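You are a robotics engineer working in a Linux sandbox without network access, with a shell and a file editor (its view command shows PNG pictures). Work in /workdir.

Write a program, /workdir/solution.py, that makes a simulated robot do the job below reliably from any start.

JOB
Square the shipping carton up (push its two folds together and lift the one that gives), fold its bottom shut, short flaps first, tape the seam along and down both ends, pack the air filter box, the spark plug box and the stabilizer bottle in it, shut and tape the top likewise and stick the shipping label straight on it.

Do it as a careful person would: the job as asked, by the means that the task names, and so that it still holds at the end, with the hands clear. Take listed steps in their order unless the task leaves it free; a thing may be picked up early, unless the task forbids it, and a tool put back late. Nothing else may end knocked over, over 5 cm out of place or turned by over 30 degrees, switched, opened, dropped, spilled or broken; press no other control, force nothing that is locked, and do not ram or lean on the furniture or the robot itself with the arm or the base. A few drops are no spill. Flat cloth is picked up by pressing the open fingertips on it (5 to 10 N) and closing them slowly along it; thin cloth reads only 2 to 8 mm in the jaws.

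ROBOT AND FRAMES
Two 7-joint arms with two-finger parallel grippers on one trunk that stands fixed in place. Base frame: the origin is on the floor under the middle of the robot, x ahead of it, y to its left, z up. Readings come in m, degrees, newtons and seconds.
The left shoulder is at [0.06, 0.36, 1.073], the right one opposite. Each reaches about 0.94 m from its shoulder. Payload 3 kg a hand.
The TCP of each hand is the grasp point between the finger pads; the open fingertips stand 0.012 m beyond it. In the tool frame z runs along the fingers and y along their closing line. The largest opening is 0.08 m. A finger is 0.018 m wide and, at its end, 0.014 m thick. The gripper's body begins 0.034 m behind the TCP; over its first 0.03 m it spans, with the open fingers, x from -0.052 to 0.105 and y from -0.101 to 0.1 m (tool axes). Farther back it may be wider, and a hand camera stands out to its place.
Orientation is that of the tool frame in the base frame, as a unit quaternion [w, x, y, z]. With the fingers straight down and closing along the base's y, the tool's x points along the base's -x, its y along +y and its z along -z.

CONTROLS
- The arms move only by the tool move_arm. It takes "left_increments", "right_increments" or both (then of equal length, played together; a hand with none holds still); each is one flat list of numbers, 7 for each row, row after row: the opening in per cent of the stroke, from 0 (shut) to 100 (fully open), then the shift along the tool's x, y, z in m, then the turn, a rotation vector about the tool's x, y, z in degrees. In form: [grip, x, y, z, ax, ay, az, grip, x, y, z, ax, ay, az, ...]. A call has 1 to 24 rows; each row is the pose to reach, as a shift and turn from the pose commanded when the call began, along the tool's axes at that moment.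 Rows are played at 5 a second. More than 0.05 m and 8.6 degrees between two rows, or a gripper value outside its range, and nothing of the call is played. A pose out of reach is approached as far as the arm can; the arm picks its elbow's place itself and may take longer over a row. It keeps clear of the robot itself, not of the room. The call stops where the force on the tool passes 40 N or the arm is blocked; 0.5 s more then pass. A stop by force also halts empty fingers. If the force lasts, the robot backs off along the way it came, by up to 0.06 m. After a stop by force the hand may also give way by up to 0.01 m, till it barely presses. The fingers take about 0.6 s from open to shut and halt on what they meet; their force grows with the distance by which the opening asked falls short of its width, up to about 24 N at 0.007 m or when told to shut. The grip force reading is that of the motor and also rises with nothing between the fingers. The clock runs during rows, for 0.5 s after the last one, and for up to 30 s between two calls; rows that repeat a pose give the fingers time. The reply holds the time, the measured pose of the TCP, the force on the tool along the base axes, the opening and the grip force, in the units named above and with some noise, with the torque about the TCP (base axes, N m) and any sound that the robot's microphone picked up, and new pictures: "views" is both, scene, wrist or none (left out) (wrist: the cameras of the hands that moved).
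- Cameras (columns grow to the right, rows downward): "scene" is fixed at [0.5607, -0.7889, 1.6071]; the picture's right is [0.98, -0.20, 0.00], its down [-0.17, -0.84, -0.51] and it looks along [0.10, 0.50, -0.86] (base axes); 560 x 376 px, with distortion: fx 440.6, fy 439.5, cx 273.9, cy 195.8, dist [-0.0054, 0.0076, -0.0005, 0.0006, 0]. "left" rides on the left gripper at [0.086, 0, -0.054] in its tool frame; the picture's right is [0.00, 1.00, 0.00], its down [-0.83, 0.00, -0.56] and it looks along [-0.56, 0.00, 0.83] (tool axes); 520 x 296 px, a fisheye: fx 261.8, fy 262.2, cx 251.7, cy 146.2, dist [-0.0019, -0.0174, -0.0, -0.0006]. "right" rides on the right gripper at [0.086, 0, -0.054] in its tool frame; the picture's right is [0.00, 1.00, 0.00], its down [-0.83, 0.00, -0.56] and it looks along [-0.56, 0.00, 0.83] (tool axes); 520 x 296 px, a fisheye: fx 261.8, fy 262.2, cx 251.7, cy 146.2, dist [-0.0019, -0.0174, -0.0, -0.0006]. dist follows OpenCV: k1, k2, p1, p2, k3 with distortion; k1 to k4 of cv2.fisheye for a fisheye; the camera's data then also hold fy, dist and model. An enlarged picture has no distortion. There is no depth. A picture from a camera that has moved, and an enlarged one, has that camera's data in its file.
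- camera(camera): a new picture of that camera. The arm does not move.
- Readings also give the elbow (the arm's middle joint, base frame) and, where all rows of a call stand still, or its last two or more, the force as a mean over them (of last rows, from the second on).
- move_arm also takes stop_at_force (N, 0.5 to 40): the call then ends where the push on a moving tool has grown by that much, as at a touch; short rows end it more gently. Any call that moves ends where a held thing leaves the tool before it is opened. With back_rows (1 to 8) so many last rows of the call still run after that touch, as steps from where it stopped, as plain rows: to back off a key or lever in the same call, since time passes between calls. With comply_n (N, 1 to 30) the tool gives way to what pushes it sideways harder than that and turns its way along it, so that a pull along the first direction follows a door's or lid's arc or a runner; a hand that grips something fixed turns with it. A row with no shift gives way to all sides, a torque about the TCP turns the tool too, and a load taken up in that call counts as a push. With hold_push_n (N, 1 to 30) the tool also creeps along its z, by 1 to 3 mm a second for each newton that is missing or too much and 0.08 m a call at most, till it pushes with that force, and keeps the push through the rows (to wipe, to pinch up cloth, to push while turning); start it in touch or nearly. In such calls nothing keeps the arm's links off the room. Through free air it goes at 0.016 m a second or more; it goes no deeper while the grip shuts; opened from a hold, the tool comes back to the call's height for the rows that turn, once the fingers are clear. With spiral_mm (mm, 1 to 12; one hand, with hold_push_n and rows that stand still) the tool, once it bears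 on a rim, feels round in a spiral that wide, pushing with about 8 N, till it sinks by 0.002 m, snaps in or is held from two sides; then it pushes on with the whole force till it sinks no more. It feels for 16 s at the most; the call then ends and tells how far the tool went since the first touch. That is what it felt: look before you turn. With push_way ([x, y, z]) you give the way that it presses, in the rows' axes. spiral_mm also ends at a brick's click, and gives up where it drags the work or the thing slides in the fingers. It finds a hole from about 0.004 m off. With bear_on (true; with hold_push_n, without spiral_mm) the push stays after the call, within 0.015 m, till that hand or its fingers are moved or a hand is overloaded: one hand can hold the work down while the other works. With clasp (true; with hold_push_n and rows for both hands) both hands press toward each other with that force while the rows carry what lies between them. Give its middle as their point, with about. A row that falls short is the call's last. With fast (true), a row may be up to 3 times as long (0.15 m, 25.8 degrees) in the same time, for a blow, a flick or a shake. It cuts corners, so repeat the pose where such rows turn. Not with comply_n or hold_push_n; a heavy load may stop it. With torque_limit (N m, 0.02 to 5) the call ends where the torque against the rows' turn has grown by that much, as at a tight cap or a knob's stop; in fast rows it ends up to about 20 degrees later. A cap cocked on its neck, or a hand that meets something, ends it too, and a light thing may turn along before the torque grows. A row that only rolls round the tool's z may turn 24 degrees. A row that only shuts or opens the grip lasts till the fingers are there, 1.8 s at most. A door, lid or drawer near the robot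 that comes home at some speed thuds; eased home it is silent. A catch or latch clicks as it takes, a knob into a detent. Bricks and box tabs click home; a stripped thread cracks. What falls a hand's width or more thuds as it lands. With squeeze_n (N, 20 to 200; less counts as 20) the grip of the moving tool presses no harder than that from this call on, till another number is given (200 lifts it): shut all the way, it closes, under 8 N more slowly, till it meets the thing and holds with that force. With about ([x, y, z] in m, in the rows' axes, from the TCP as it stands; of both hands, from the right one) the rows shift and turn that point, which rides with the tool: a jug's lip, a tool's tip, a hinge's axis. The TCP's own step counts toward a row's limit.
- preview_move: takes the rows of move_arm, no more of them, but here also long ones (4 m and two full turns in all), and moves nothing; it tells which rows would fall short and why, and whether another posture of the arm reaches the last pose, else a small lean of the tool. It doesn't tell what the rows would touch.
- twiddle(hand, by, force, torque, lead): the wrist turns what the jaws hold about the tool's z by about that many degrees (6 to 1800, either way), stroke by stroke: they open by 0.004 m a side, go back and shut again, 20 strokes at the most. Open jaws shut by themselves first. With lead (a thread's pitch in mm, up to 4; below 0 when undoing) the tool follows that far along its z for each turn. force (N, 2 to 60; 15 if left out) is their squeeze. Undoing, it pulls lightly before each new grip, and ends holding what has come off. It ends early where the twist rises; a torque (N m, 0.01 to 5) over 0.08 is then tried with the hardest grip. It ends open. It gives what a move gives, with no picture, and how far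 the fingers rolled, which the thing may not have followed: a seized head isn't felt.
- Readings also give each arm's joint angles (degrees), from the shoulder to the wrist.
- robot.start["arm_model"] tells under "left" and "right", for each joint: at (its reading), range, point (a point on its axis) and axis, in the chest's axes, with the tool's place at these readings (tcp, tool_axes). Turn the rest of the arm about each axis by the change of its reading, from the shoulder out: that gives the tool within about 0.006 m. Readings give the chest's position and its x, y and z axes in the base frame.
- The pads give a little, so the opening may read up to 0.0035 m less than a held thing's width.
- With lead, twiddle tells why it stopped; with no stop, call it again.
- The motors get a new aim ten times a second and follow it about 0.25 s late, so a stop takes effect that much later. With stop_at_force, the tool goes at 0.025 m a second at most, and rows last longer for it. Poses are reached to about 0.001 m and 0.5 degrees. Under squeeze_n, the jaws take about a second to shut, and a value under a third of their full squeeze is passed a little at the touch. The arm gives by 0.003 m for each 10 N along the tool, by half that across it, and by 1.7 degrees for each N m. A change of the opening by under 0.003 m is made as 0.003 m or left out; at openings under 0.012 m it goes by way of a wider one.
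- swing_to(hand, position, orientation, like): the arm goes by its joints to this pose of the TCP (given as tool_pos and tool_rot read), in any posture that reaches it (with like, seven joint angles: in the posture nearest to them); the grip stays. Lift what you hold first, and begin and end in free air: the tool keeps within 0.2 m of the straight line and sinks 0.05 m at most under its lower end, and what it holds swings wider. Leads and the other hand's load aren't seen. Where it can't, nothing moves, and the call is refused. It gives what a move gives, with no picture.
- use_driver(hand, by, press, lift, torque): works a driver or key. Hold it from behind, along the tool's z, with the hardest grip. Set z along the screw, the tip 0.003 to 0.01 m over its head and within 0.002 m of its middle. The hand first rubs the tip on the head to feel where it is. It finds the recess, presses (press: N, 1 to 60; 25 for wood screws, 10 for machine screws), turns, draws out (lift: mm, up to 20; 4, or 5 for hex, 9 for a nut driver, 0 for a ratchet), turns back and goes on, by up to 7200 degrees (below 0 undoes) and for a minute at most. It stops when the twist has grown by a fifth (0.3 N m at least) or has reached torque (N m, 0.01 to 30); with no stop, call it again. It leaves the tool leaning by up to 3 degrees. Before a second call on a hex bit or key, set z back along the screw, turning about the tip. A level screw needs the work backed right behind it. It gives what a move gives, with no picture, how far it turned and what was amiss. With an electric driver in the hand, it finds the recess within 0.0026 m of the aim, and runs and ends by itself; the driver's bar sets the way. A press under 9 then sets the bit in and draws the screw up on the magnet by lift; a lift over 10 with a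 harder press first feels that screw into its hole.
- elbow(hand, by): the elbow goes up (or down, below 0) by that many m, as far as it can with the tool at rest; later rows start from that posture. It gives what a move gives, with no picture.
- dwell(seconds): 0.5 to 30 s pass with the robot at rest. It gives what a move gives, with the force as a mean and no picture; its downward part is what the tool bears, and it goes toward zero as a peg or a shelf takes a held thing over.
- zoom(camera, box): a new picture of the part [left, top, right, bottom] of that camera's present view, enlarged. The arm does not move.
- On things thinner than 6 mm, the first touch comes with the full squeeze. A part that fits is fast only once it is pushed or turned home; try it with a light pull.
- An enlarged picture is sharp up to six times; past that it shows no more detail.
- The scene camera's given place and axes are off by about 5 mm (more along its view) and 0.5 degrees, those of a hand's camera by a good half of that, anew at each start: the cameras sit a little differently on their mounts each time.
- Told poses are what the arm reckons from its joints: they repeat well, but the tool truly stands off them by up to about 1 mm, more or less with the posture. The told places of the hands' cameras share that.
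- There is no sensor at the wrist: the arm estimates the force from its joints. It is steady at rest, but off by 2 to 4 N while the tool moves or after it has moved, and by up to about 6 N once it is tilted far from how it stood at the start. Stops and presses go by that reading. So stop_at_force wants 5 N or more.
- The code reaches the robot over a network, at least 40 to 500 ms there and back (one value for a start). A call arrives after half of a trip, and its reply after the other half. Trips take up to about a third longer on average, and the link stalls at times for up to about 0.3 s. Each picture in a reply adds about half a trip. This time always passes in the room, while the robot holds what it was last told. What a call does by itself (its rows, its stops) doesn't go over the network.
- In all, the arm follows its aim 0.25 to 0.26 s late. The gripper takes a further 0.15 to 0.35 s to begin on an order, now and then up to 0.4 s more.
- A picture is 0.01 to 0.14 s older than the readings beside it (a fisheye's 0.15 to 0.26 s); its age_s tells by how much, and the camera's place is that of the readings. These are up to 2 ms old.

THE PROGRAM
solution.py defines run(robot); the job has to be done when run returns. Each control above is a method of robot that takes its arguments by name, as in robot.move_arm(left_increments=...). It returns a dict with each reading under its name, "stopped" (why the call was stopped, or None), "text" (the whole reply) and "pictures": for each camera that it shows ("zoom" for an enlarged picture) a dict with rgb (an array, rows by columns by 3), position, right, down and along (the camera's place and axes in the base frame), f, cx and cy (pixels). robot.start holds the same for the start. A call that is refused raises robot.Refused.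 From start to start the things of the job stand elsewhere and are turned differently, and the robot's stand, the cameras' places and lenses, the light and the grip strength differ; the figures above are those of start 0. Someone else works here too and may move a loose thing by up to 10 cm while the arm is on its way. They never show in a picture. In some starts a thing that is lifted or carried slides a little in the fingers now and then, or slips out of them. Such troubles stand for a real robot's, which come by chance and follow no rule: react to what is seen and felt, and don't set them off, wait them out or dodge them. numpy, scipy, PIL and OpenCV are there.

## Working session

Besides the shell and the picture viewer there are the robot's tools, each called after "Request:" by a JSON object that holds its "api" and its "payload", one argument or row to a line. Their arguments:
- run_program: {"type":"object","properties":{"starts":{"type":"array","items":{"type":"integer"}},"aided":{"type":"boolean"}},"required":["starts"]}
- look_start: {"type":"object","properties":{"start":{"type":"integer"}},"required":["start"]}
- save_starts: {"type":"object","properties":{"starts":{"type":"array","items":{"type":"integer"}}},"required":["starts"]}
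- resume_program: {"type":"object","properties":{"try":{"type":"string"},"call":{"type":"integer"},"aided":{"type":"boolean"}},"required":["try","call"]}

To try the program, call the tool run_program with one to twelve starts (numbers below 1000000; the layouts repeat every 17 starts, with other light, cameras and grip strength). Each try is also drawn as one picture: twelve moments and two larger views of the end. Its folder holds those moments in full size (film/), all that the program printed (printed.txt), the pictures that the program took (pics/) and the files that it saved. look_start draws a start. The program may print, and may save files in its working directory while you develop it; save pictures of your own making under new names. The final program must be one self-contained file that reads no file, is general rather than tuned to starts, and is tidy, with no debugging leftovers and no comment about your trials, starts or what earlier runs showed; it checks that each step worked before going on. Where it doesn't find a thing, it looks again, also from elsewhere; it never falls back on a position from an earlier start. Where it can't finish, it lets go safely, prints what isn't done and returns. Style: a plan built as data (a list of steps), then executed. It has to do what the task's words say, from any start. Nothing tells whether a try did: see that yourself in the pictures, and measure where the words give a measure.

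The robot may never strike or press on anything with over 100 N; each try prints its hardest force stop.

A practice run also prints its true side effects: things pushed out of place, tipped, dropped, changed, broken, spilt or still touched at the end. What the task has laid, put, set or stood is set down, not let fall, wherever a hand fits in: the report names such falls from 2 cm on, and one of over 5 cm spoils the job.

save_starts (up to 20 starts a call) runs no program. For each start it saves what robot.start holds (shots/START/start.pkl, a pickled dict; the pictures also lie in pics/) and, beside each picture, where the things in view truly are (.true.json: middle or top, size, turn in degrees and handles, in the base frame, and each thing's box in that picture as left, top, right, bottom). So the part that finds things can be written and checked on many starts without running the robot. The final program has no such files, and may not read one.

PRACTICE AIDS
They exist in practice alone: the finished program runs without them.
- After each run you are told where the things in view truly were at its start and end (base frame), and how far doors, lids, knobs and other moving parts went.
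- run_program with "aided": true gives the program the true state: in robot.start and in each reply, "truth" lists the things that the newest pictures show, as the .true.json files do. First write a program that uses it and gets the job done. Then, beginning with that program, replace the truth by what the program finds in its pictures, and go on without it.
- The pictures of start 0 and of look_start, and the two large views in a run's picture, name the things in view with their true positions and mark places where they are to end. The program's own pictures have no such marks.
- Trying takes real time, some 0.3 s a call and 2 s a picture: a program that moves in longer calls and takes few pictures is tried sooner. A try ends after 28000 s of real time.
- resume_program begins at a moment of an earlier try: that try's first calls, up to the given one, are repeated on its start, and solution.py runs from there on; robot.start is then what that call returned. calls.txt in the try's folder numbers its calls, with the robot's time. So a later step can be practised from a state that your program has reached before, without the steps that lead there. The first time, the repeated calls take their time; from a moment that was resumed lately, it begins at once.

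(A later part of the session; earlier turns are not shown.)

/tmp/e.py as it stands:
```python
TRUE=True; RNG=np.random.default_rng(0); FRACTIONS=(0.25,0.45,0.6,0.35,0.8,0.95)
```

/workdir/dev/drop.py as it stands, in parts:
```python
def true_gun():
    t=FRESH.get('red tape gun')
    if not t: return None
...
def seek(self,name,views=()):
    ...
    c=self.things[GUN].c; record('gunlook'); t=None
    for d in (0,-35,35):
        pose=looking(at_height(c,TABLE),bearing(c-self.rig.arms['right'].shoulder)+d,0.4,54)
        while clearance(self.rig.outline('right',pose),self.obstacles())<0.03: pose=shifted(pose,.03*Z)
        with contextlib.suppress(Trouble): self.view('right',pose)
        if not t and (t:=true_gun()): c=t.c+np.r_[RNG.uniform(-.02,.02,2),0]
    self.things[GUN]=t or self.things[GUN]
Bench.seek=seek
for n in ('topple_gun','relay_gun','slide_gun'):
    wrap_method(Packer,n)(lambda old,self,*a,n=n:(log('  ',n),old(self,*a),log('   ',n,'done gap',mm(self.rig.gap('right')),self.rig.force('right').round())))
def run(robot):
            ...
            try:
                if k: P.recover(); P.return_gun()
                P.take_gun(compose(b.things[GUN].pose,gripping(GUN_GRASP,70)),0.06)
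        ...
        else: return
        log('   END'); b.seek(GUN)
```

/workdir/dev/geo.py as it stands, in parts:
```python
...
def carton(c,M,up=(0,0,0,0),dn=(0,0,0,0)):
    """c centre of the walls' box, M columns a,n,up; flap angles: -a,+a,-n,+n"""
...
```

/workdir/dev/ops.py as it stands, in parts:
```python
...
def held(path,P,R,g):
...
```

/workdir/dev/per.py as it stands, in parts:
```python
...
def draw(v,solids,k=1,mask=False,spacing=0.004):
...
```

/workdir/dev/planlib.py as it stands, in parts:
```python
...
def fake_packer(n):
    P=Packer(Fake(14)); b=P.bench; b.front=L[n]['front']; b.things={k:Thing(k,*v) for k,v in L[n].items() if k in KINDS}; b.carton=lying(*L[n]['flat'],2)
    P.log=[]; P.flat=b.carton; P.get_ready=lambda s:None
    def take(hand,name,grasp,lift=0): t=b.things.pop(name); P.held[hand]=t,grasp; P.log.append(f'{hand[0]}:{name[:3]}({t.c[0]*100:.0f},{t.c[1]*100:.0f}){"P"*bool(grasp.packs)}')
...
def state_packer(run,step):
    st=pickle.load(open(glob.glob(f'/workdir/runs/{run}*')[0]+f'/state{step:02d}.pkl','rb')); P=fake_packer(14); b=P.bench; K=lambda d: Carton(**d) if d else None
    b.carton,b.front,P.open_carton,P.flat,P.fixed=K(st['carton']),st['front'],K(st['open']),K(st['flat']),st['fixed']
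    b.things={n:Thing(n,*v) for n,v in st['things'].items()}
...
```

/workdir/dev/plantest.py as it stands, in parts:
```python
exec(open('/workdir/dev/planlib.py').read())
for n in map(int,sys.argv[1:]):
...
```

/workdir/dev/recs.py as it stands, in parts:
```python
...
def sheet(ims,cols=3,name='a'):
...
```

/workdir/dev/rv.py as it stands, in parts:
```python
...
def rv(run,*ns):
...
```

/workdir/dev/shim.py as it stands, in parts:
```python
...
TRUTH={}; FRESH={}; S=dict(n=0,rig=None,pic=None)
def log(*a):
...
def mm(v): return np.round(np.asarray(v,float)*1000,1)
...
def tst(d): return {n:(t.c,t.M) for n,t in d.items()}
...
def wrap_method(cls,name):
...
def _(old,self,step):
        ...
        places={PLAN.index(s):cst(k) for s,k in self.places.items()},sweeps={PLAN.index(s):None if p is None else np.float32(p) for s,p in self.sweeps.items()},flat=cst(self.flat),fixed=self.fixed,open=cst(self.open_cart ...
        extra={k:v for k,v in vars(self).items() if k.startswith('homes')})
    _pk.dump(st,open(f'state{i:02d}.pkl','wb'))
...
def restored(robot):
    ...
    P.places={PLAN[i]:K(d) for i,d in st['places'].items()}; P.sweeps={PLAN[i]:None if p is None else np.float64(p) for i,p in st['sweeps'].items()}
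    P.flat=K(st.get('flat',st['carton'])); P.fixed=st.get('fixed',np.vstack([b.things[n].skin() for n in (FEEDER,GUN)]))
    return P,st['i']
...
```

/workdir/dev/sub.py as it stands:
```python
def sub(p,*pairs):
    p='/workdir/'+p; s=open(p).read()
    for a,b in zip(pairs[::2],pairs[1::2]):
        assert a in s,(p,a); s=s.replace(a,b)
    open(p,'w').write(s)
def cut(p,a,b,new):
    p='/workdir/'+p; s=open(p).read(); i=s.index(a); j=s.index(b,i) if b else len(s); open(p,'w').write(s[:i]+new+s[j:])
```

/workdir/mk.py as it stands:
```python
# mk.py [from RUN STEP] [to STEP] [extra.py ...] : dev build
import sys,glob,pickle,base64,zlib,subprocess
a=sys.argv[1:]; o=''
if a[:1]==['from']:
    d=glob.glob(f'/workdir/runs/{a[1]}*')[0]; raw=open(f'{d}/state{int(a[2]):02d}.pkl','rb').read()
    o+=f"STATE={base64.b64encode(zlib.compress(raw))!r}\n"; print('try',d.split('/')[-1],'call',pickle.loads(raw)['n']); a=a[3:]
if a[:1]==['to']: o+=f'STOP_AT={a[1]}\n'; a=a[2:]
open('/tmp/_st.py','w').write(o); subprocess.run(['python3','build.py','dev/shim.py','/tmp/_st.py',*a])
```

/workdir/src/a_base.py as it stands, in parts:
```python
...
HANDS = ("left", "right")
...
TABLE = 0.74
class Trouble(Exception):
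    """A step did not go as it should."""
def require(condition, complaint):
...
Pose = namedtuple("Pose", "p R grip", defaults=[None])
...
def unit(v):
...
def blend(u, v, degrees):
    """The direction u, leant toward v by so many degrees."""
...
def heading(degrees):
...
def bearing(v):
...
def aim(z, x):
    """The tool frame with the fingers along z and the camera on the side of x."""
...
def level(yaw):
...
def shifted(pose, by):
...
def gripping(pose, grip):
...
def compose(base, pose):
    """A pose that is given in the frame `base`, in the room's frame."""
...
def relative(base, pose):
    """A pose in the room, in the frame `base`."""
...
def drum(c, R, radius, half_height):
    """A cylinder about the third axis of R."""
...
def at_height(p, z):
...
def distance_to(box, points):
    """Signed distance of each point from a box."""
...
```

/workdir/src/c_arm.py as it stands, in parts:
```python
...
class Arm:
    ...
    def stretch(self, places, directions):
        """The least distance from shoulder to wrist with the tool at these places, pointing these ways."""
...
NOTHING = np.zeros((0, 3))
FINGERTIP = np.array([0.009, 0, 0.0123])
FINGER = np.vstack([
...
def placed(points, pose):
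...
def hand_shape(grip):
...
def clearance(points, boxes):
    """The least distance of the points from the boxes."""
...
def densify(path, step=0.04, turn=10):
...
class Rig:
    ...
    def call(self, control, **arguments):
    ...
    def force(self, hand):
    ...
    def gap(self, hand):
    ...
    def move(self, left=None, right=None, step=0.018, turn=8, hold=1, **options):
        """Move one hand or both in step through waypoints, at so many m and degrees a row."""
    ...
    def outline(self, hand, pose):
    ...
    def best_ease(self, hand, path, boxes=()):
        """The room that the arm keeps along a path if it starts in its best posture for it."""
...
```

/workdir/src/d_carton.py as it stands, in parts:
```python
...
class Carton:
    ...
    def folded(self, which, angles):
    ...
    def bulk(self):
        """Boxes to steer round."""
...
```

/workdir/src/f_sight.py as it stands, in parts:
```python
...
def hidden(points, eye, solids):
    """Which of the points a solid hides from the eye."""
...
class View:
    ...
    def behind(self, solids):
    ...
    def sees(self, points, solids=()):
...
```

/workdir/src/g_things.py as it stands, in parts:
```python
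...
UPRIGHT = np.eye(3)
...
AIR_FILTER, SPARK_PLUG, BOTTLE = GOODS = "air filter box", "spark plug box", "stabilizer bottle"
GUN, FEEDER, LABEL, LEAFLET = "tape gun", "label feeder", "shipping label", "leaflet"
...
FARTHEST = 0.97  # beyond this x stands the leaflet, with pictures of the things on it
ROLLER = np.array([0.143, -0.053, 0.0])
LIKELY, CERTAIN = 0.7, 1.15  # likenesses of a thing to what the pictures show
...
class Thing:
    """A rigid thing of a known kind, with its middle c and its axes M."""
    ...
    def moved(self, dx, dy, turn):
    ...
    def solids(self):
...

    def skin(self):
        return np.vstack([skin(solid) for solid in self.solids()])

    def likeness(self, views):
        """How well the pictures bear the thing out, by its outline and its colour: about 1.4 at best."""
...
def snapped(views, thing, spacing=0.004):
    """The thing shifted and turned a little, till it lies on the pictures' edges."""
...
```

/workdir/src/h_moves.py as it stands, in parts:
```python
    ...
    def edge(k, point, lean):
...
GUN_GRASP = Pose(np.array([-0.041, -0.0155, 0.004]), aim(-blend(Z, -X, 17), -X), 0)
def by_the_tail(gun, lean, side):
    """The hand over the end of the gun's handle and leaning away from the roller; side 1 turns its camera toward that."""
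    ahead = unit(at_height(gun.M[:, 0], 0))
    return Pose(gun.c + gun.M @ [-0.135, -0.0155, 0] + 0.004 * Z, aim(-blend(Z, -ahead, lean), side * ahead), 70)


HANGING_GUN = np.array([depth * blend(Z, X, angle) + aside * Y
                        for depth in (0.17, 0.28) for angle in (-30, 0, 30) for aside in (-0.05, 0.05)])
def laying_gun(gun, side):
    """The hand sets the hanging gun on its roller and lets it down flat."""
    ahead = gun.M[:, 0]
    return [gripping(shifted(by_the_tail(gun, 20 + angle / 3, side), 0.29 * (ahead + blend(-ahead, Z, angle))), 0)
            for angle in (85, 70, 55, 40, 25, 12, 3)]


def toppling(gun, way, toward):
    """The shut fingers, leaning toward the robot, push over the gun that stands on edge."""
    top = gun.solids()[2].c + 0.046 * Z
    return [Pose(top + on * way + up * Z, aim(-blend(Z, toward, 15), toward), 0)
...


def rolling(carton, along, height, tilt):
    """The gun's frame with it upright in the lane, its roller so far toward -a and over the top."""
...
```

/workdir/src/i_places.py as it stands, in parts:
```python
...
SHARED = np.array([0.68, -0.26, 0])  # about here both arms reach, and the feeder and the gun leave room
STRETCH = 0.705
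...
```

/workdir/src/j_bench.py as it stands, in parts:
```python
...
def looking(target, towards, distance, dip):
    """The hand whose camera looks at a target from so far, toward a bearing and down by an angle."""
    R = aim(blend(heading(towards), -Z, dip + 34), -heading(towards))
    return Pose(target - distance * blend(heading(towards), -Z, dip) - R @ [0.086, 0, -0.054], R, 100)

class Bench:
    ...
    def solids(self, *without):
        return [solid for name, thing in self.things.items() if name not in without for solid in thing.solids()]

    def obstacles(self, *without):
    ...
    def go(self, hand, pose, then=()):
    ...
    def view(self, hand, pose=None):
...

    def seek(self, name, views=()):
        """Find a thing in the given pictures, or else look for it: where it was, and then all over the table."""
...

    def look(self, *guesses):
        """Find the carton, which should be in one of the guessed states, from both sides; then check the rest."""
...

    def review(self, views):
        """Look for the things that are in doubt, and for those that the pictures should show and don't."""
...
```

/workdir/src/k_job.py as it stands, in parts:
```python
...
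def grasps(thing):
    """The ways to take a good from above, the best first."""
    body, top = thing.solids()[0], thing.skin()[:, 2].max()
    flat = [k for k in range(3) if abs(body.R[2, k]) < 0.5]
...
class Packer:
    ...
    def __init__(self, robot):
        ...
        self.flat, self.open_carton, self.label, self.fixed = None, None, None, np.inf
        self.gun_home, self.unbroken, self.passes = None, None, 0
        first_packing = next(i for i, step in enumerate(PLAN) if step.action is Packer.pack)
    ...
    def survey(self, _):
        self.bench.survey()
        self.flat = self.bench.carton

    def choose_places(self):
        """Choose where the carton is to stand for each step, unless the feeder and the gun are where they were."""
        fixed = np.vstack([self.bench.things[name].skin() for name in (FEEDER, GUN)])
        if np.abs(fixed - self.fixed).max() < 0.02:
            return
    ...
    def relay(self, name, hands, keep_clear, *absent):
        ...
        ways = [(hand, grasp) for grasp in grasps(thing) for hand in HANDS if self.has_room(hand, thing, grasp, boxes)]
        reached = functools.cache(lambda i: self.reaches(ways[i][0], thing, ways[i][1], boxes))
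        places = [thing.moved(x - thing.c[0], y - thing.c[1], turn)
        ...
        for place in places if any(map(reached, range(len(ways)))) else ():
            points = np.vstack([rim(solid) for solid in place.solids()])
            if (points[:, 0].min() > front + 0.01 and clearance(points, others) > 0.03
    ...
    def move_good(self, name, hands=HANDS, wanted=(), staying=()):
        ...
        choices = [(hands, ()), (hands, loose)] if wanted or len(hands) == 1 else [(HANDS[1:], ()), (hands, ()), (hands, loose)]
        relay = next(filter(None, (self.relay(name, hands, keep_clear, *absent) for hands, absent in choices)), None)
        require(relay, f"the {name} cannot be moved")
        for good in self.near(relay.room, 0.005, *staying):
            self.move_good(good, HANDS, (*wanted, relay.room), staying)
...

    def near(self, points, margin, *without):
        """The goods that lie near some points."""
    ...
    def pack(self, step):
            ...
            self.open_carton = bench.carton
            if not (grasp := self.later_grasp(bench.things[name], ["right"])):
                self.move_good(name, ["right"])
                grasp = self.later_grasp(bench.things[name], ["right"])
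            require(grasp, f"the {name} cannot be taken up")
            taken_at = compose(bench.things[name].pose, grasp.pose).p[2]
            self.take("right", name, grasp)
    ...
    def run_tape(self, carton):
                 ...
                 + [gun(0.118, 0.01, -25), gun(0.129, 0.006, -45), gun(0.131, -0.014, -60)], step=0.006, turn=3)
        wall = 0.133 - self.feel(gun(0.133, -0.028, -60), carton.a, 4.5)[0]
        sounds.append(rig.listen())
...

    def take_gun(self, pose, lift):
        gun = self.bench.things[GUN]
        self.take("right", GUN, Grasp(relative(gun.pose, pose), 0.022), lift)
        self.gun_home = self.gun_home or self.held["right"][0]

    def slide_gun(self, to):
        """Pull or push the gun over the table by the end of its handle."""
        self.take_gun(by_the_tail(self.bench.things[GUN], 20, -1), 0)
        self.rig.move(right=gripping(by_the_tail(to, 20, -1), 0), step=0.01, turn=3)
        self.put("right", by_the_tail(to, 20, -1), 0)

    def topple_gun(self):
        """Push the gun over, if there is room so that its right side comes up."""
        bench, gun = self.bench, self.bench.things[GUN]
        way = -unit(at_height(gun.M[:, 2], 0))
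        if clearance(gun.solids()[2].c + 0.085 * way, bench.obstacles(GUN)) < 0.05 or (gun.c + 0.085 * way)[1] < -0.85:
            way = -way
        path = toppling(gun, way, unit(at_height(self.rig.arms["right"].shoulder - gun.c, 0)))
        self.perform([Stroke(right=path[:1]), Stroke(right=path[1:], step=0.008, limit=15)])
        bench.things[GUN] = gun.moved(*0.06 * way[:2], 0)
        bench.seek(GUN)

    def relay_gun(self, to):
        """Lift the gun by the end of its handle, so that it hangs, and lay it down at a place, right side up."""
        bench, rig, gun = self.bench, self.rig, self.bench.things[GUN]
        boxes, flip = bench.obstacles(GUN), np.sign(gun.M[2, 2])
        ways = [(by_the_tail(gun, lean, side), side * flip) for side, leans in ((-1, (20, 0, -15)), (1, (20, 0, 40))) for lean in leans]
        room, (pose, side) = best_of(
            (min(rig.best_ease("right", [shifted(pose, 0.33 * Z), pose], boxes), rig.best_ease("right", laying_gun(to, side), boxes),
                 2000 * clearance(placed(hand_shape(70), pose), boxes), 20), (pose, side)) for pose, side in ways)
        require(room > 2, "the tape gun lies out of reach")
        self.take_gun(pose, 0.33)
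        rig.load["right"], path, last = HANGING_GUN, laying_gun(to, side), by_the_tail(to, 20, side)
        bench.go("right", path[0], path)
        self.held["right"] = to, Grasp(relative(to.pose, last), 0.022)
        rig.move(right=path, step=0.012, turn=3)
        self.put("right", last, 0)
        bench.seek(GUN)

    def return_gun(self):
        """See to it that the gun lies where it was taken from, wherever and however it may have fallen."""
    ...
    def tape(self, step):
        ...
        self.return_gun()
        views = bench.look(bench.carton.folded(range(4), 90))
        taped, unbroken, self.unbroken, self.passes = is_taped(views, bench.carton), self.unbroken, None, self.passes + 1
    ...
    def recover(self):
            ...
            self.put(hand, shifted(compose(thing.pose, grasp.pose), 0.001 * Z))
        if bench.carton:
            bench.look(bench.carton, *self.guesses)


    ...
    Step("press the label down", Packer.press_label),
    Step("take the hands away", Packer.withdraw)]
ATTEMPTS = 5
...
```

View /workdir/v/a.png

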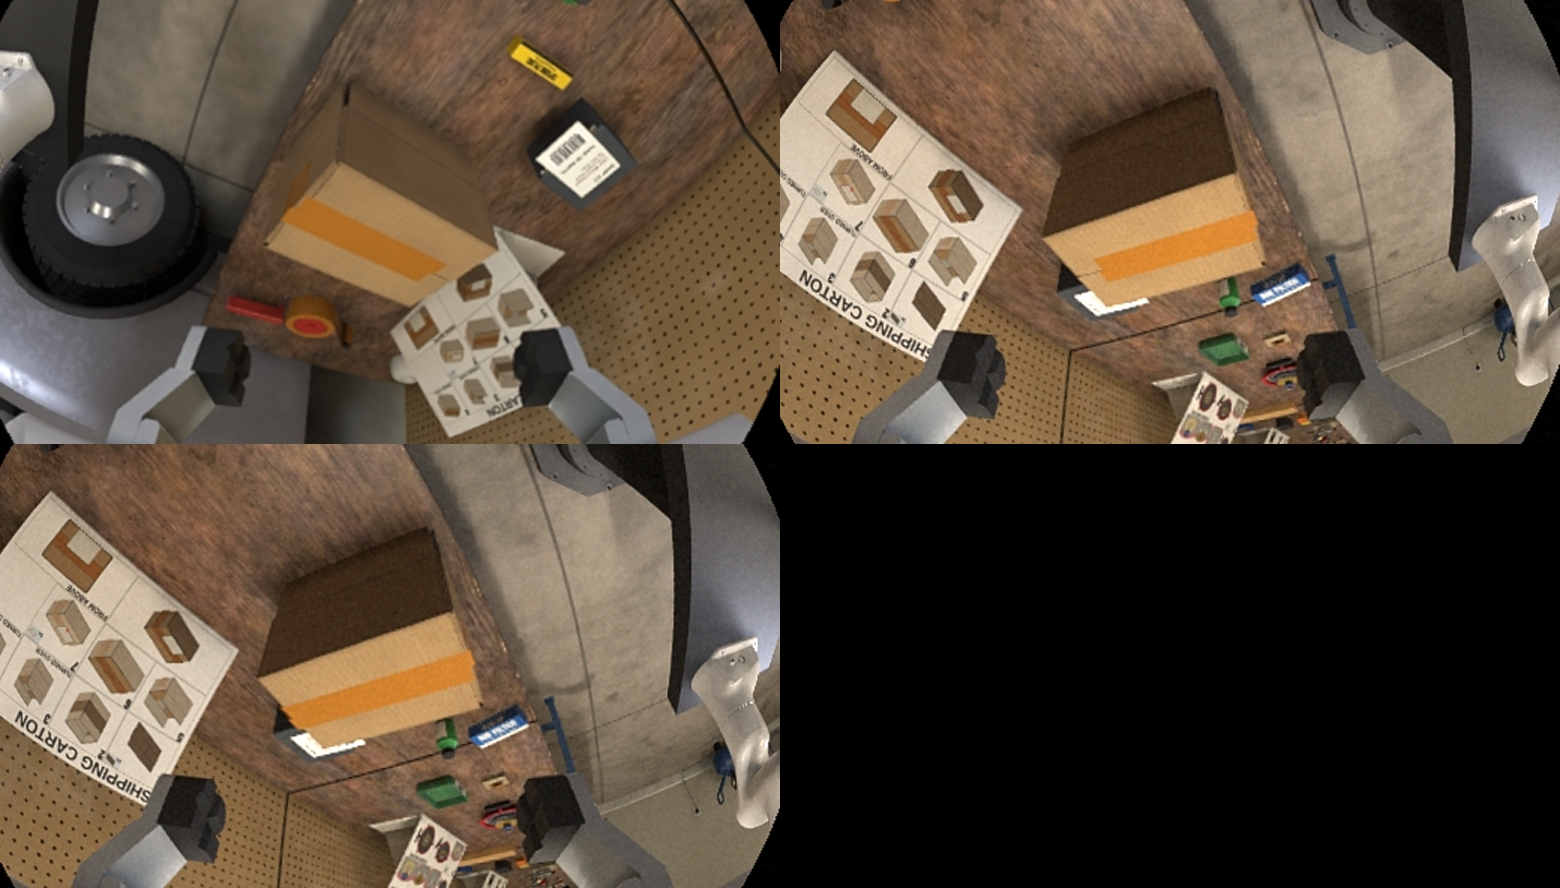

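```bash
cd /workdir && cat > /tmp/t.py <<'E'
exec(open('/workdir/dev/rv.py').read().split("if __name__")[0])
v,w=rv('082_start5',234,241); r=v.r; p,R,_=r['told']['left']; F=v.things[FEEDER]; print(F.c,bearing(F.M[:,0]),R[:,2],R[:,0])
for z in (.7791,.7735):
    pose=Pose(np.array([0.5982,0.0355,z]),R,100); pts=placed(hand_shape(100),pose)
    for s in F.solids()+v.K.bulk()[4:8]+v.things[AIR_FILTER].solids():
        d=distance_to(s,pts)
        if d.min()<.03: print(z,round(d.min(),4),hand_shape(100)[d.argmin()],pts[d.argmin()])
sheet([draw(v,F.solids()+v.things[AIR_FILTER].solids(),2),draw(w,F.solids(),4)[:592,1000:2040]],2)
E
python3 /tmp/t.py
```

```text
[0.746 0.011 0.815] 24.219333859048888 [ 0.  0. -1.] [0.155 0.988 0.   ]
0.7791 0.0017 [-0.016  0.096 -0.034] [0.691 0.005 0.813]
0.7791 0.0025 [ 0.016  0.096 -0.034] [0.696 0.036 0.813]
0.7791 0.0091 [-0.009 -0.04   0.012] [0.557 0.033 0.767]
0.7735 0.0073 [-0.016  0.096 -0.034] [0.691 0.005 0.807]
0.7735 0.0025 [ 0.016  0.096 -0.034] [0.696 0.036 0.807]
0.7735 0.0091 [-0.009 -0.04   0.012] [0.557 0.033 0.761]
```

View /workdir/v/a.png

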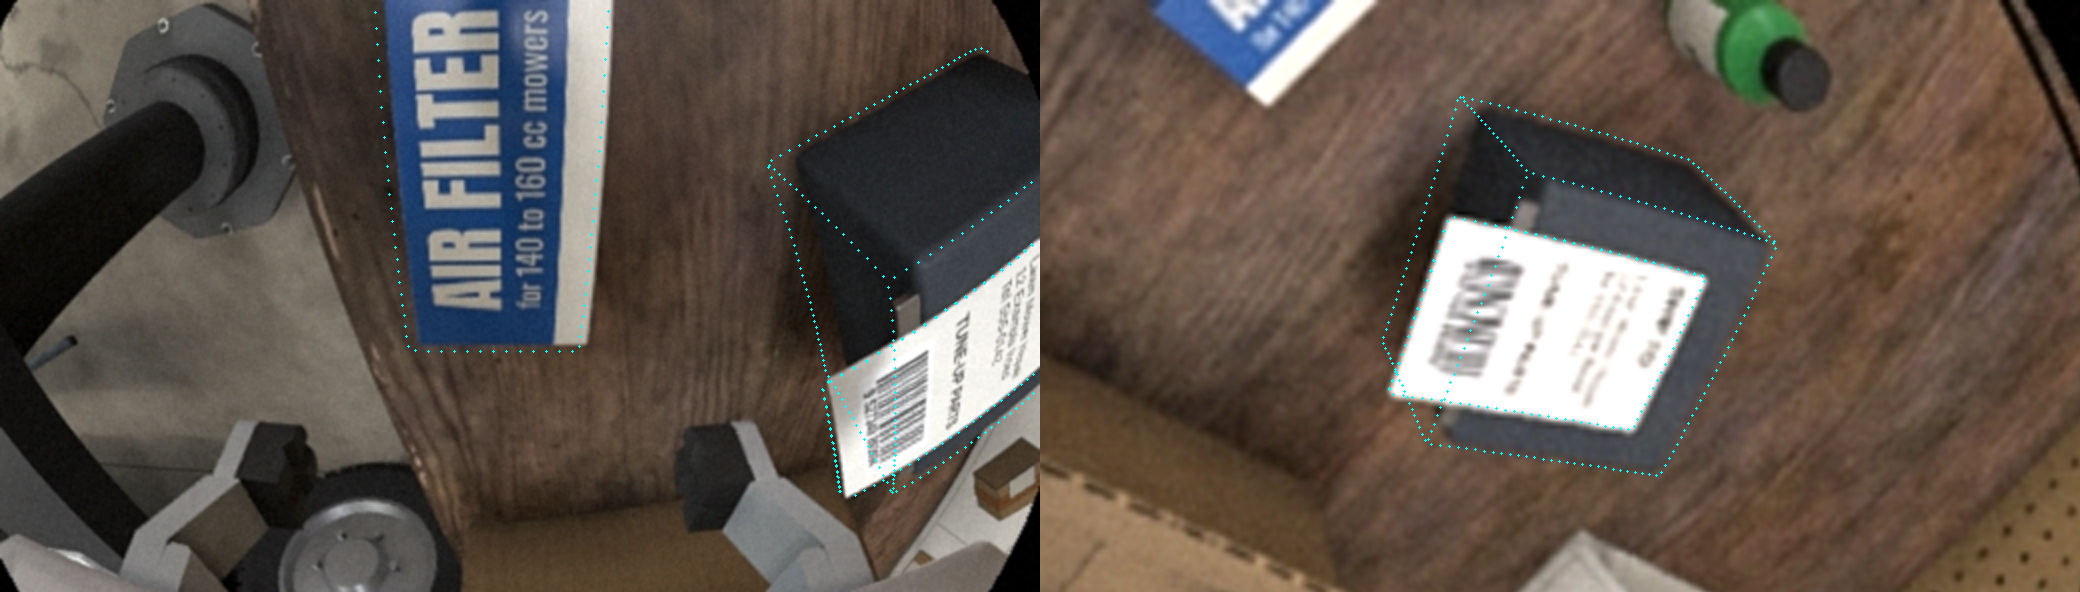

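```bash
cd /workdir && python3 - <<'E'
exec(open('dev/sub.py').read())
J='src/j_bench.py'; K='src/k_job.py'; H='src/h_moves.py'
sub(J,"""        return [solid for name, thing in self.things.items() if name not in without for solid in thing.solids()]
""","""        return [solid._replace(half=np.maximum(solid.half, 0.007))
                for name, thing in self.things.items() if name not in without for solid in thing.solids()]
""")
cut(J,"    def seek(self, name, views=()):","    def look(self, *guesses):",'''    def showing(self, name, views):
        """Those of the pictures that should show nearly all of a thing from near."""
        thing = self.things[name]
        points = np.vstack([rim(solid) for solid in thing.solids()[:thing.kind.painted]])
        near = [view.behind(self.obstacles(name)) for view in views if np.linalg.norm(view.p - thing.c) < 0.65]
        return [view for view in near if view.sees(points).mean() > 0.85]

    def views_of(self, target, boxes):
        """Two pictures of a place on the table, from near and from where the least is in the way."""
        hand = HANDS[int(target[1] < -0.1)]
        arm, spots, options = self.rig.arms[hand], skin(drum(at_height(target, TABLE + 0.025), UPRIGHT, 0.04, 0.01)), []
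        for ahead, aside in itertools.product((0.03, 0.11), (-25, 25, -55, 55, -85, 85, 0)):
            towards = bearing(target - arm.shoulder) + aside
            pose = looking(at_height(target, TABLE) + ahead * heading(towards), towards, 0.42, 54)
            while clearance(self.rig.outline(hand, pose), self.obstacles()) < 0.03:
                pose = shifted(pose, 0.03 * Z)
            if arm.stretch(pose.p, pose.R[:, 2]) < STRETCH - 0.01:
                options.append((hidden(spots, pose.p + pose.R @ CAMERA, boxes).sum(), aside, pose))
        views = {}
        for _, aside, pose in sorted(options, key=lambda option: option[0]):
            if len(views) < 2 and aside not in views:
                with contextlib.suppress(Trouble):
                    views[aside] = self.view(hand, pose)
        return list(views.values())

    def seek(self, name, views=()):
        """Find a thing in the given pictures, if they show it plainly; or look where it was, and then all over the table."""
        if views and self.locate(name, views):
            if name in self.packed or (self.things[name].M[2, 2] > 0.99 or name == FEEDER) and self.showing(name, views):
                return
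        last = self.things[name].c if name in self.things else SHARED
        grid = [np.array([x, y, TABLE]) for x in (0.62, 0.84) for y in (-0.72, -0.44, -0.16, 0.12)]
        for target in sorted([last] + grid, key=lambda target: np.linalg.norm(target - last)):
            for _ in range(3):
                if not self.locate(name, self.views_of(target, self.obstacles(name))):
                    break
                if name in self.packed or np.linalg.norm((self.things[name].c - target)[:2]) < 0.07:
                    return
                target = self.things[name].c
        raise Trouble(f"the {name} is not to be seen")

''')
sub(J," or name == FEEDER)",")","(self.things[name].M[2, 2] > 0.99) and","(self.things[name].M[2, 2] > 0.99 and","and self.showing(name, views):\n                return\n        last","and self.showing(name, views)):\n                return\n        last","R @ [0.086, 0, -0.054]","R @ CAMERA")
s=open(J).read(); s=s[:s.index("    def review(self, views):")]+'''    def review(self, views=()):
        """Look for the things that are in doubt, and for those that the pictures should show and don't."""
        for name, thing in self.things.items():
            clear = self.showing(name, views)
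            if clear and name not in self.unwatched and max(thing.likeness(clear), snapped(clear, thing).likeness(clear)) < 0.45:
                self.doubted.add(name)
        for name in sorted(self.doubted):
            with contextlib.suppress(Trouble):
                self.seek(name, views)
                self.doubted.remove(name)
'''; open(J,'w').write(s)
sub('src/c_arm.py',"FINGERTIP = np.array","CAMERA = np.array([0.086, 0, -0.054])\nFINGERTIP = np.array")

# --- moves
cut(H,"def toppling(gun, way, toward):","def rolling(",'''def toppling(gun, way, lean, camera):
    """The shut fingers push over the gun that stands on edge."""
    top = gun.solids()[2].c + 0.046 * Z
    return [Pose(top + on * way + up * Z, aim(-blend(Z, camera, lean), camera), 0)
            for on, up in ((-0.055, 0.05), (-0.055, 0), (0.035, 0), (0.035, 0.05))]


def drawing(thing, shift, lean, camera):
    """Both fingertips come down on a thing and draw it over the table."""
    top = at_height(thing.body().c, skin(thing.body())[:, 2].max() + FINGERTIP[2] - 0.0045 + abs(lean) * 0.00013)
    return [Pose(top + on * shift + up * Z, aim(-blend(Z, camera, lean), camera), 20)
            for on, up in ((0, 0.04), (0, 0), (1, 0), (1, 0.04))]


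''')
sub('src/g_things.py',"""    def skin(self):
        return np.vstack([skin(solid) for solid in self.solids()])
""","""    def body(self):
        return max(self.solids(), key=lambda solid: solid.half.prod())

    def skin(self):
        return np.vstack([skin(solid) for solid in self.solids()])

    def rim(self):
        return np.vstack([rim(solid) for solid in self.solids()])
""")
sub(H,"top = gun.solids()[2].c + 0.046 * Z","top = gun.body().c + 0.046 * Z")

# --- job
sub(K,"self.gun_home, self.unbroken, self.passes = None, None, 0","self.gun_home, self.gun_place, self.unbroken, self.passes = None, None, None, 0",
"""        self.flat = self.bench.carton

""","""        arm, self.flat = self.rig.arms["right"], self.bench.carton
        gun = self.gun_home = self.bench.things[GUN]
        while arm.stretch(*compose(gun.pose, Pose(GUN_GRASP.p, GUN_GRASP.R[:, 2]))[:2]) > STRETCH - 0.01:
            gun = gun.moved(*0.01 * unit((arm.shoulder - gun.c)[:2]), 0)
        self.gun_place = gun

""",
'''unless the feeder and the gun are where they were."""
        fixed = np.vstack([self.bench.things[name].skin() for name in (FEEDER, GUN)])
''','''unless the feeder is where it was; the gun has to be in its place."""
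        self.bring_gun(self.gun_place)
        fixed = self.bench.things[FEEDER].skin()
''',
"body, top = thing.solids()[0], thing.skin()[:, 2].max()","body, top = thing.body(), thing.skin()[:, 2].max()",
"""        reached = functools.cache""","""        ways.sort(key=lambda way: not self.has_room(way[0], thing, way[1], boxes, 0.007))
        reached = functools.cache""",
"points = np.vstack([rim(solid) for solid in place.solids()])","points = place.rim()",
"""        relay = next(filter(None, (self.relay(name, hands, keep_clear, *absent) for hands, absent in choices)), None)
        require(relay, f"the {name} cannot be moved")
""","""        for remedy in self.bench.seek, self.drag, self.drag, None:
            if relay := next(filter(None, (self.relay(name, hands, keep_clear, *absent) for hands, absent in choices)), None):
                break
            require(remedy, f"the {name} cannot be moved")
            remedy(name)
""",
"""    def near(self, points, margin, *without):""",'''    def free_way(self, name, paths, hands=HANDS[::-1]):
        """The first of some paths that a hand can follow clear of all but one thing, with that hand; or None."""
        boxes = self.bench.obstacles(name)
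        for path in paths:
            able = [hand for hand in hands if all(self.rig.arms[hand].stretch(pose.p, pose.R[:, 2]) < STRETCH for pose in path)]
            if able and clearance([placed(hand_shape(pose.grip), pose) for pose in densify(path, 0.02)], boxes) > 0.007:
                for hand in able:
                    if self.rig.best_ease(hand, path, boxes) > 6:
                        return hand, path
        return None

    def can_slide(self, thing, to):
        """Whether a thing can slide to a place on the table without coming nearer to others than it has to."""
        boxes, points = self.bench.obstacles(thing.name), (thing.rim() - thing.c) @ thing.M
        return to.c[0] > self.bench.front + 0.03 and to.c[1] > RIGHTMOST and (
            clearance([placed(points, pose) for pose in densify([thing.pose, to.pose], 0.02)], boxes)
            > min(clearance(thing.rim(), boxes), 0.008) - 0.003)

    def shove(self, way, thing, to):
        """Move a thing to about a place by a path of the fingertips, and look where it ends."""
        require(way, f"there is no room to get at the {thing.name}")
        hand, path = way
        self.bench.go(hand, path[0], path)
        self.bench.doubted.add(thing.name)
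        self.rig.move(**{hand: path[1]}, step=0.005, hold=2)
        self.rig.move(**{hand: path[2:]}, step=0.008)
        self.bench.things[thing.name] = to
        self.bench.review()

    def drag(self, name, toward=SHARED):
        """Draw a thing that cannot be grasped where it lies to a freer place."""
        thing, boxes = self.bench.things[name], self.bench.obstacles(name)
        places = [thing.moved(*length * heading(turn)[:2], 0) for length in (0.05, 0.1, 0.15) for turn in range(0, 360, 30)]
        places.sort(key=lambda to: 0.3 * np.linalg.norm((to.c - toward)[:2]) - min(clearance(to.rim(), boxes), 0.09))
        axis = thing.body().R[:, 2]
        cameras = (axis, -axis) if thing.body().round and abs(axis[2]) < 0.5 else [heading(turn) for turn in range(0, 360, 30)]
        way = self.free_way(name, (drawing(thing, to.c - thing.c, lean, camera) for to in places if self.can_slide(thing, to)
                                   for lean in (0, 14, -14) for camera in cameras))
        self.shove(way, thing, way and thing.moved(*(way[1][2].p - way[1][1].p)[:2], 0))

    def near(self, points, margin, *without):''',
"""            if not (grasp := self.later_grasp(bench.things[name], ["right"])):
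                self.move_good(name, ["right"])
                grasp = self.later_grasp(bench.things[name], ["right"])
            require(grasp, f"the {name} cannot be taken up")
""","""            if not self.later_grasp(bench.things[name], ["right"]):
                self.move_good(name, ["right"])
            grasp = self.later_grasp(bench.things[name], ["right"], (), 0.007) or self.later_grasp(bench.things[name], ["right"])
            require(grasp, f"the {name} cannot be taken up")
""",
"carton.a, 4.5)[0]","carton.a, 5.5)[0]",
"""        if bench.carton:
            bench.look(""","""        if bench.carton:
            bench.review()
            bench.look(""",
"""    Step("take the hands away",""","""    Step("put the tape gun back", Packer.put_gun_back),
    Step("take the hands away",""")
cut(K,"    def take_gun(self, pose, lift):","        views = bench.look(bench.carton.folded(range(4), 90))",'''    def take_gun(self, pose, lift):
        self.take("right", GUN, Grasp(relative(self.bench.things[GUN].pose, pose), 0.022), lift)

    def slide_gun(self, gun, to):
        """Whether the gun could be slid to a place, or a part of the way, by the end of its handle."""
        shift, turn = (to.c - gun.c)[:2], bearing((to.M @ gun.M.T)[:, 0])
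        for stage in (gun.moved(*on * shift, turning * turn) for on, turning in ((1, 1), (1, 0.5), (1, 0), (0, 0.5))):
            if not is_at(stage, gun, 2) and self.can_slide(gun, stage) and (way := self.free_way(GUN, (
                    [by_the_tail(pose, lean, side) for pose in densify([gun.pose, stage.pose])]
                    for side, lean in TAIL_GRASPS), ["right"])):
                self.take_gun(way[1][0], 0)
                self.rig.move(right=[gripping(pose, 0) for pose in way[1]], step=0.01, turn=4)
                self.put("right", way[1][-1], 0)
                return True
        return False

    def topple_gun(self, gun):
        """Whether the gun could be pushed over, if there is room so that its right side comes up."""
        for way in unit(at_height(gun.M[:, 2], 0)) * [[-1], [1]]:
            to = gun.moved(*0.09 * way[:2], 0)
            if self.can_slide(gun, to) and (push := self.free_way(GUN, (
                    toppling(gun, way, lean, heading(turn)) for lean in (15, -15, 35) for turn in range(0, 360, 45)))):
                self.shove(push, gun, to)
                return True
        return False

    def flip_gun(self, gun):
        """Whether the gun could be lifted by the end of its handle, so that it hangs, and laid down on its other side."""
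        bench, rig = self.bench, self.rig
        places = [Thing(GUN, [x, y, self.gun_place.c[2]], level(yaw))
                  for yaw in (0, 45, -45, 90, -90, 135, -135) for x in (0.68, 0.75) for y in (-0.62, -0.7, -0.54)]
        for side, lean in TAIL_GRASPS:
            pose = by_the_tail(gun.pose, lean, side)
            to = self.free_way(GUN, [[shifted(pose, 0.31 * Z), pose]], ["right"]) and next(
                (to for to in places if clearance(to.rim(), bench.obstacles(GUN)) > 0.04
                 and self.free_way(GUN, [laying_gun(to.pose, -side)], ["right"])), None)
            if to:
                self.take_gun(pose, 0.31)
                rig.load["right"], path = HANGING_GUN, laying_gun(to.pose, -side)
                bench.go("right", path[0], path)
                self.held["right"] = to, Grasp(relative(to.pose, path[-1]), 0.022)
                rig.move(right=path, step=0.012, turn=3)
                self.put("right", gripping(path[-1], 70), 0)
                bench.review()
                return True
        return False

    def bring_gun(self, to):
        """See to it that the gun lies at a place, wherever and however it may have fallen."""
        for _ in range(8):
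            gun = self.bench.things[GUN]
            if is_at(gun, to, 2):
                return
            up = gun.M[2, 2]
            if not (self.slide_gun(gun, to) if up > 0.5 else self.flip_gun(gun) if up < -0.5 else self.topple_gun(gun)):
                self.drag(GUN, self.gun_place.c)
        raise Trouble("the tape gun is not in its place")

    def put_gun_back(self, _):
        self.bring_gun(self.gun_home)

    def tape(self, step):
        bench = self.bench
        if self.unbroken is None:
            self.get_ready(step)
            self.take_gun(compose(bench.things[GUN].pose, gripping(GUN_GRASP, 70)), 0.06)
            self.guesses = bench.carton.folded(range(4), 90), bench.carton
            self.unbroken = self.run_tape(bench.carton)
            self.put("right", shifted(compose(self.gun_place.pose, gripping(GUN_GRASP, 70)), 0.001 * Z), 0.04)
''')
sub(H,"""    ahead = unit(at_height(gun.M[:, 0], 0))
    return Pose(gun.c + gun.M @ [-0.135, -0.0155, 0] + 0.004 * Z, aim(-blend(Z, -ahead, lean), side * ahead), 70)

""","""    ahead = unit(at_height(gun.R[:, 0], 0))
    return Pose(gun.p + gun.R @ [-0.135, -0.0155, 0] + 0.004 * Z, aim(-blend(Z, -ahead, lean), side * ahead), 70)


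TAIL_GRASPS = (-1, 20), (-1, 0), (-1, -15), (1, 20), (1, 0), (1, 40)""","ahead = gun.M[:, 0]\n    return [gripping(shifted(by","ahead = gun.R[:, 0]\n    return [gripping(shifted(by")
sub('src/g_things.py',"ROLLER = np","RIGHTMOST = -0.84  # the table ends not far beyond this y\nROLLER = np")
E
sed -n '/^TAIL_GRASPS/,/^def toppling/p' src/h_moves.py; python3 build.py
```

```text
TAIL_GRASPS = (-1, 20), (-1, 0), (-1, -15), (1, 20), (1, 0), (1, 40)
HANGING_GUN = np.array([depth * blend(Z, X, angle) + aside * Y
                        for depth in (0.17, 0.28) for angle in (-30, 0, 30) for aside in (-0.05, 0.05)])


def laying_gun(gun, side):
    """The hand sets the hanging gun on its roller and lets it down flat."""
    ahead = gun.R[:, 0]
    return [gripping(shifted(by_the_tail(gun, 20 + angle / 3, side), 0.29 * (ahead + blend(-ahead, Z, angle))), 0)
            for angle in (85, 70, 55, 40, 25, 12, 3)]


def toppling(gun, way, lean, camera):
2264 lines
```

```bash
cd /workdir && python3 - <<'E'
exec(open('dev/sub.py').read())
sub('dev/shim.py',"extra={k:v for k,v in vars(self).items() if k.startswith('homes')})","guns=tst(dict(h=self.gun_home,p=self.gun_place)) if self.gun_home else None)",
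"P.fixed=st.get('fixed',np.vstack([b.things[n].skin() for n in (FEEDER,GUN)]))","P.fixed=st['fixed'][:16] if np.ndim(st['fixed']) else np.inf\n    P.gun_home,P.gun_place=[Thing(GUN,*st['guns'][k]) for k in 'hp'] if st.get('guns') else [b.things[GUN]]*2")
sub('dev/planlib.py',"K(st['flat']),st['fixed']","K(st['flat']),st['fixed'][:16]","P.log=[]; P.flat=b.carton;","P.log=[]; P.flat=b.carton; P.bring_gun=lambda to:None;")
s=open('dev/drop.py').read().replace('P.return_gun()','P.bring_gun(P.gun_place)')
s=s.replace("""    for d in (0,-35,35):
        pose=looking(at_height(c,TABLE),bearing(c-self.rig.arms['right'].shoulder)+d,0.4,54)
        while clearance(self.rig.outline('right',pose),self.obstacles())<0.03: pose=shifted(pose,.03*Z)
        with contextlib.suppress(Trouble): self.view('right',pose)
        if not t and (t:=true_gun()): c=t.c+np.r_[RNG.uniform(-.02,.02,2),0]
""","""    for k in range(2):
        self.views_of(c,self.obstacles(GUN)); t=true_gun(TRUTH)
        if np.linalg.norm(t.c-c)<.07: break
        c=t.c+np.r_[RNG.uniform(-.02,.02,2),0]
""").replace("def true_gun():\n    t=FRESH","def true_gun(D=FRESH):\n    t=D").replace("'relay_gun'","'flip_gun','drag'")
s=s.replace("""lambda old,self,*a,n=n:(log('  ',n),old(self,*a),log('   ',n,'done gap',mm(self.rig.gap('right')),self.rig.force('right').round())))""","""lambda old,self,*a,n=n:(log('  ',n,round(_time.process_time())),old(self,*a),log('   ',n,'done',round(_time.process_time())))[1])
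@wrap_method(Rig,'move')
def _(old,self,**k):
    r=old(self,**k)
    if self.load['right'] is HANGING_GUN or 'right' in k and isinstance(k['right'],Pose) and len(self.load['right']) and k['right'].p[2]>1.05:
        self.call('camera',camera='scene'); t=FRESH.get('red tape gun'); p=self.pose('right').p
        if t: d=np.array(t['centre'])-np.array(t['handles'][0]); log('     hang',p,'pitch',round(np.degrees(np.arcsin(-d[2]/np.linalg.norm(d)))),t['centre'],t['tilt'],self.force('right').round(),mm(self.gap('right')))
    return r""")
s=s.replace("; log('   END'); b.seek(GUN)","").replace("        log('   END'); b.seek(GUN)\n","        log('   END')\n")
open('dev/drop.py','w').write(s)
E
echo 'TRUE=True; RNG=np.random.default_rng(0); FRACTIONS=(0.45,0.35,0.3,0.55,0.4)' > /tmp/e.py; tail -16 dev/drop.py | cut -c1-200; python3 mk.py from 075_start0 8 dev/drop.py /tmp/e.py
```

```text
def run(robot):
    P,i=restored(robot); g,b=P.rig,P.bench
    for f in FRACTIONS:
        log('== drop at',f)
        for k in range(4):
            try:
                if k: P.recover(); P.bring_gun(P.gun_place)
                P.take_gun(compose(b.things[GUN].pose,gripping(GUN_GRASP,70)),0.06)
                goal=compose(rolling(b.carton,-0.14,0.05,-10),GUN_GRASP); r=next(g.routes('right',goal,b.obstacles())); r=densify([g.told['right']]+r,0.03,6)
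                g.move(right=r[:int(f*len(r))+1],step=0.045,turn=8.4,hold=0); log('   let go at',g.pose('right').p); g.set_grip('right',100); P.drop_from_mind('right'); break
            except Trouble: pass
        for k in range(4):
            try: P.recover(); P.bring_gun(P.gun_place); break
            except Trouble: pass
        else: return
        log('   END')
2427 lines
try 075_start0 call 129
```

Request:
{"api": "resume_program", "payload": {
  "try": "075_start0",
  "call": 129,
  "aided": true
}}

```text
start 0: the program ran to its end; ended at 841 s after 234 calls; force stops 0; side effects: none; picture: runs/083_start0/film.png
truly, at the start (base frame, m): shipping carton middle [0.63, -0.319, 0.742], turned -74.0 degrees; air filter box middle [0.607, -0.07, 0.756], turned -45.0 degrees; shipping carton inside top [0.587, -0.332, 0.818], turned -74.0 degrees; spark plug box middle [0.814, -0.211, 0.753], turned -126.0 degrees; stabilizer bottle middle [0.684, 0.096, 0.779], turned -14.0 degrees; shipping label middle [0.725, -0.084, 0.815], turned -94.0 degrees; shipping carton back bottom flap middle [0.586, -0.488, 0.751], turned to 0.0 degrees (shut 90.0, open 0.0); shipping carton front bottom flap middle [0.544, -0.344, 0.742], turned to 0.0 degrees (shut 90.0, open 0.0); shipping carton left bottom flap middle [0.538, -0.309, 0.748], turned to 0.0 degrees (shut 90.0, open 0.0); label feeder middle [0.751, -0.086, 0.777], turned -94.0 degrees; shipping carton back wall middle [0.671, -0.463, 0.751], turned to 178.0 degrees (shut 90.0, open 0.0); shipping carton left wall middle [0.62, -0.286, 0.748], turned to 2.0 degrees (shut 90.0, open 0.0); shipping carton back top flap middle [0.757, -0.439, 0.751], turned to 0.0 degrees (shut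 90.0, open 0.0); shipping carton front top flap middle [0.715, -0.295, 0.742], turned to 0.0 degrees (shut 90.0, open 0.0); shipping carton left top flap middle [0.702, -0.262, 0.748], turned to 0.0 degrees (shut 90.0, open 0.0)
truly, at the end (base frame, m): shipping carton middle [0.655, -0.316, 0.866], turned 10.0 degrees; air filter box middle [0.612, 0.2, 0.756], turned 0.0 degrees; spark plug box middle [0.587, 0.075, 0.753], turned -124.0 degrees; stabilizer bottle middle [0.684, 0.096, 0.779], turned -14.0 degrees; shipping label middle [0.725, -0.084, 0.815], turned -94.0 degrees; red tape gun middle [0.753, -0.691, 0.769], turned 14.0 degrees; shipping carton back bottom flap middle [0.632, -0.191, 0.944], turned to 44.5 degrees (shut 90.0, open 0.0); shipping carton left bottom flap middle [0.568, -0.253, 0.915], turned to 86.7 degrees (shut 90.0, open 0.0); shipping carton back wall middle [0.627, -0.165, 0.866], turned to 89.8 degrees (shut 90.0, open 0.0); shipping carton front bottom flap middle [0.65, -0.289, 0.944], turned to 45.7 degrees (shut 90.0, open 0.0); shipping carton right bottom flap middle [0.714, -0.228, 0.915], turned to 86.8 degrees (shut 90.0, open 0.0); shipping carton left wall middle [0.531, -0.26, 0.866], turned to 90.2 degrees (shut 90.0, open 0.0); shipping carton right wall middle [0.751, -0.221, 0.866], turned to 90.2 degrees (shut 90.0, open 0.0); shipping carton back top flap middle [0.627, -0.166, 0.778], turned to 1.5 degrees (shut 90.0, open 0.0); shipping carton front top flap middle [0.655, -0.315, 0.778], turned to 1.3 degrees (shut 90.0, open 0.0); shipping carton left top flap middle [0.531, -0.26, 0.782], turned to 0.0 degrees (shut 90.0, open 0.0)
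truly, parts that move: shipping carton back bottom flap turns from 90 (shut) to 0 (open) degrees: 0 at the start, 0 to 44.9 on the way, 44.5 at the end; shipping carton front bottom flap turns from 90 (shut) to 0 (open) degrees: 0 at the start, 0 to 46 on the way, 45.7 at the end; shipping carton left bottom flap turns from 90 (shut) to 0 (open) degrees: 0 at the start, 0 to 86.9 on the way, 86.7 at the end; shipping carton back wall turns from 90 (shut) to 0 (open) degrees: 178 at the start, 89.8 to 178 on the way, 89.8 at the end; shipping carton left wall turns from 90 (shut) to 0 (open) degrees: 2 at the start, 2 to 90.2 on the way, 90.2 at the end; shipping carton back top flap turns from 90 (shut) to 0 (open) degrees: 0 at the start, 0 to 1.6 on the way, 1.5 at the end; shipping carton front top flap turns from 90 (shut) to 0 (open) degrees: 0 at the start, -1.2 to 1.3 on the way, 1.3 at the end; shipping carton left top flap turns from 90 (shut) to 0 (open) degrees: 0 at the start, 0 to 0 on the way, 0 at the end
```

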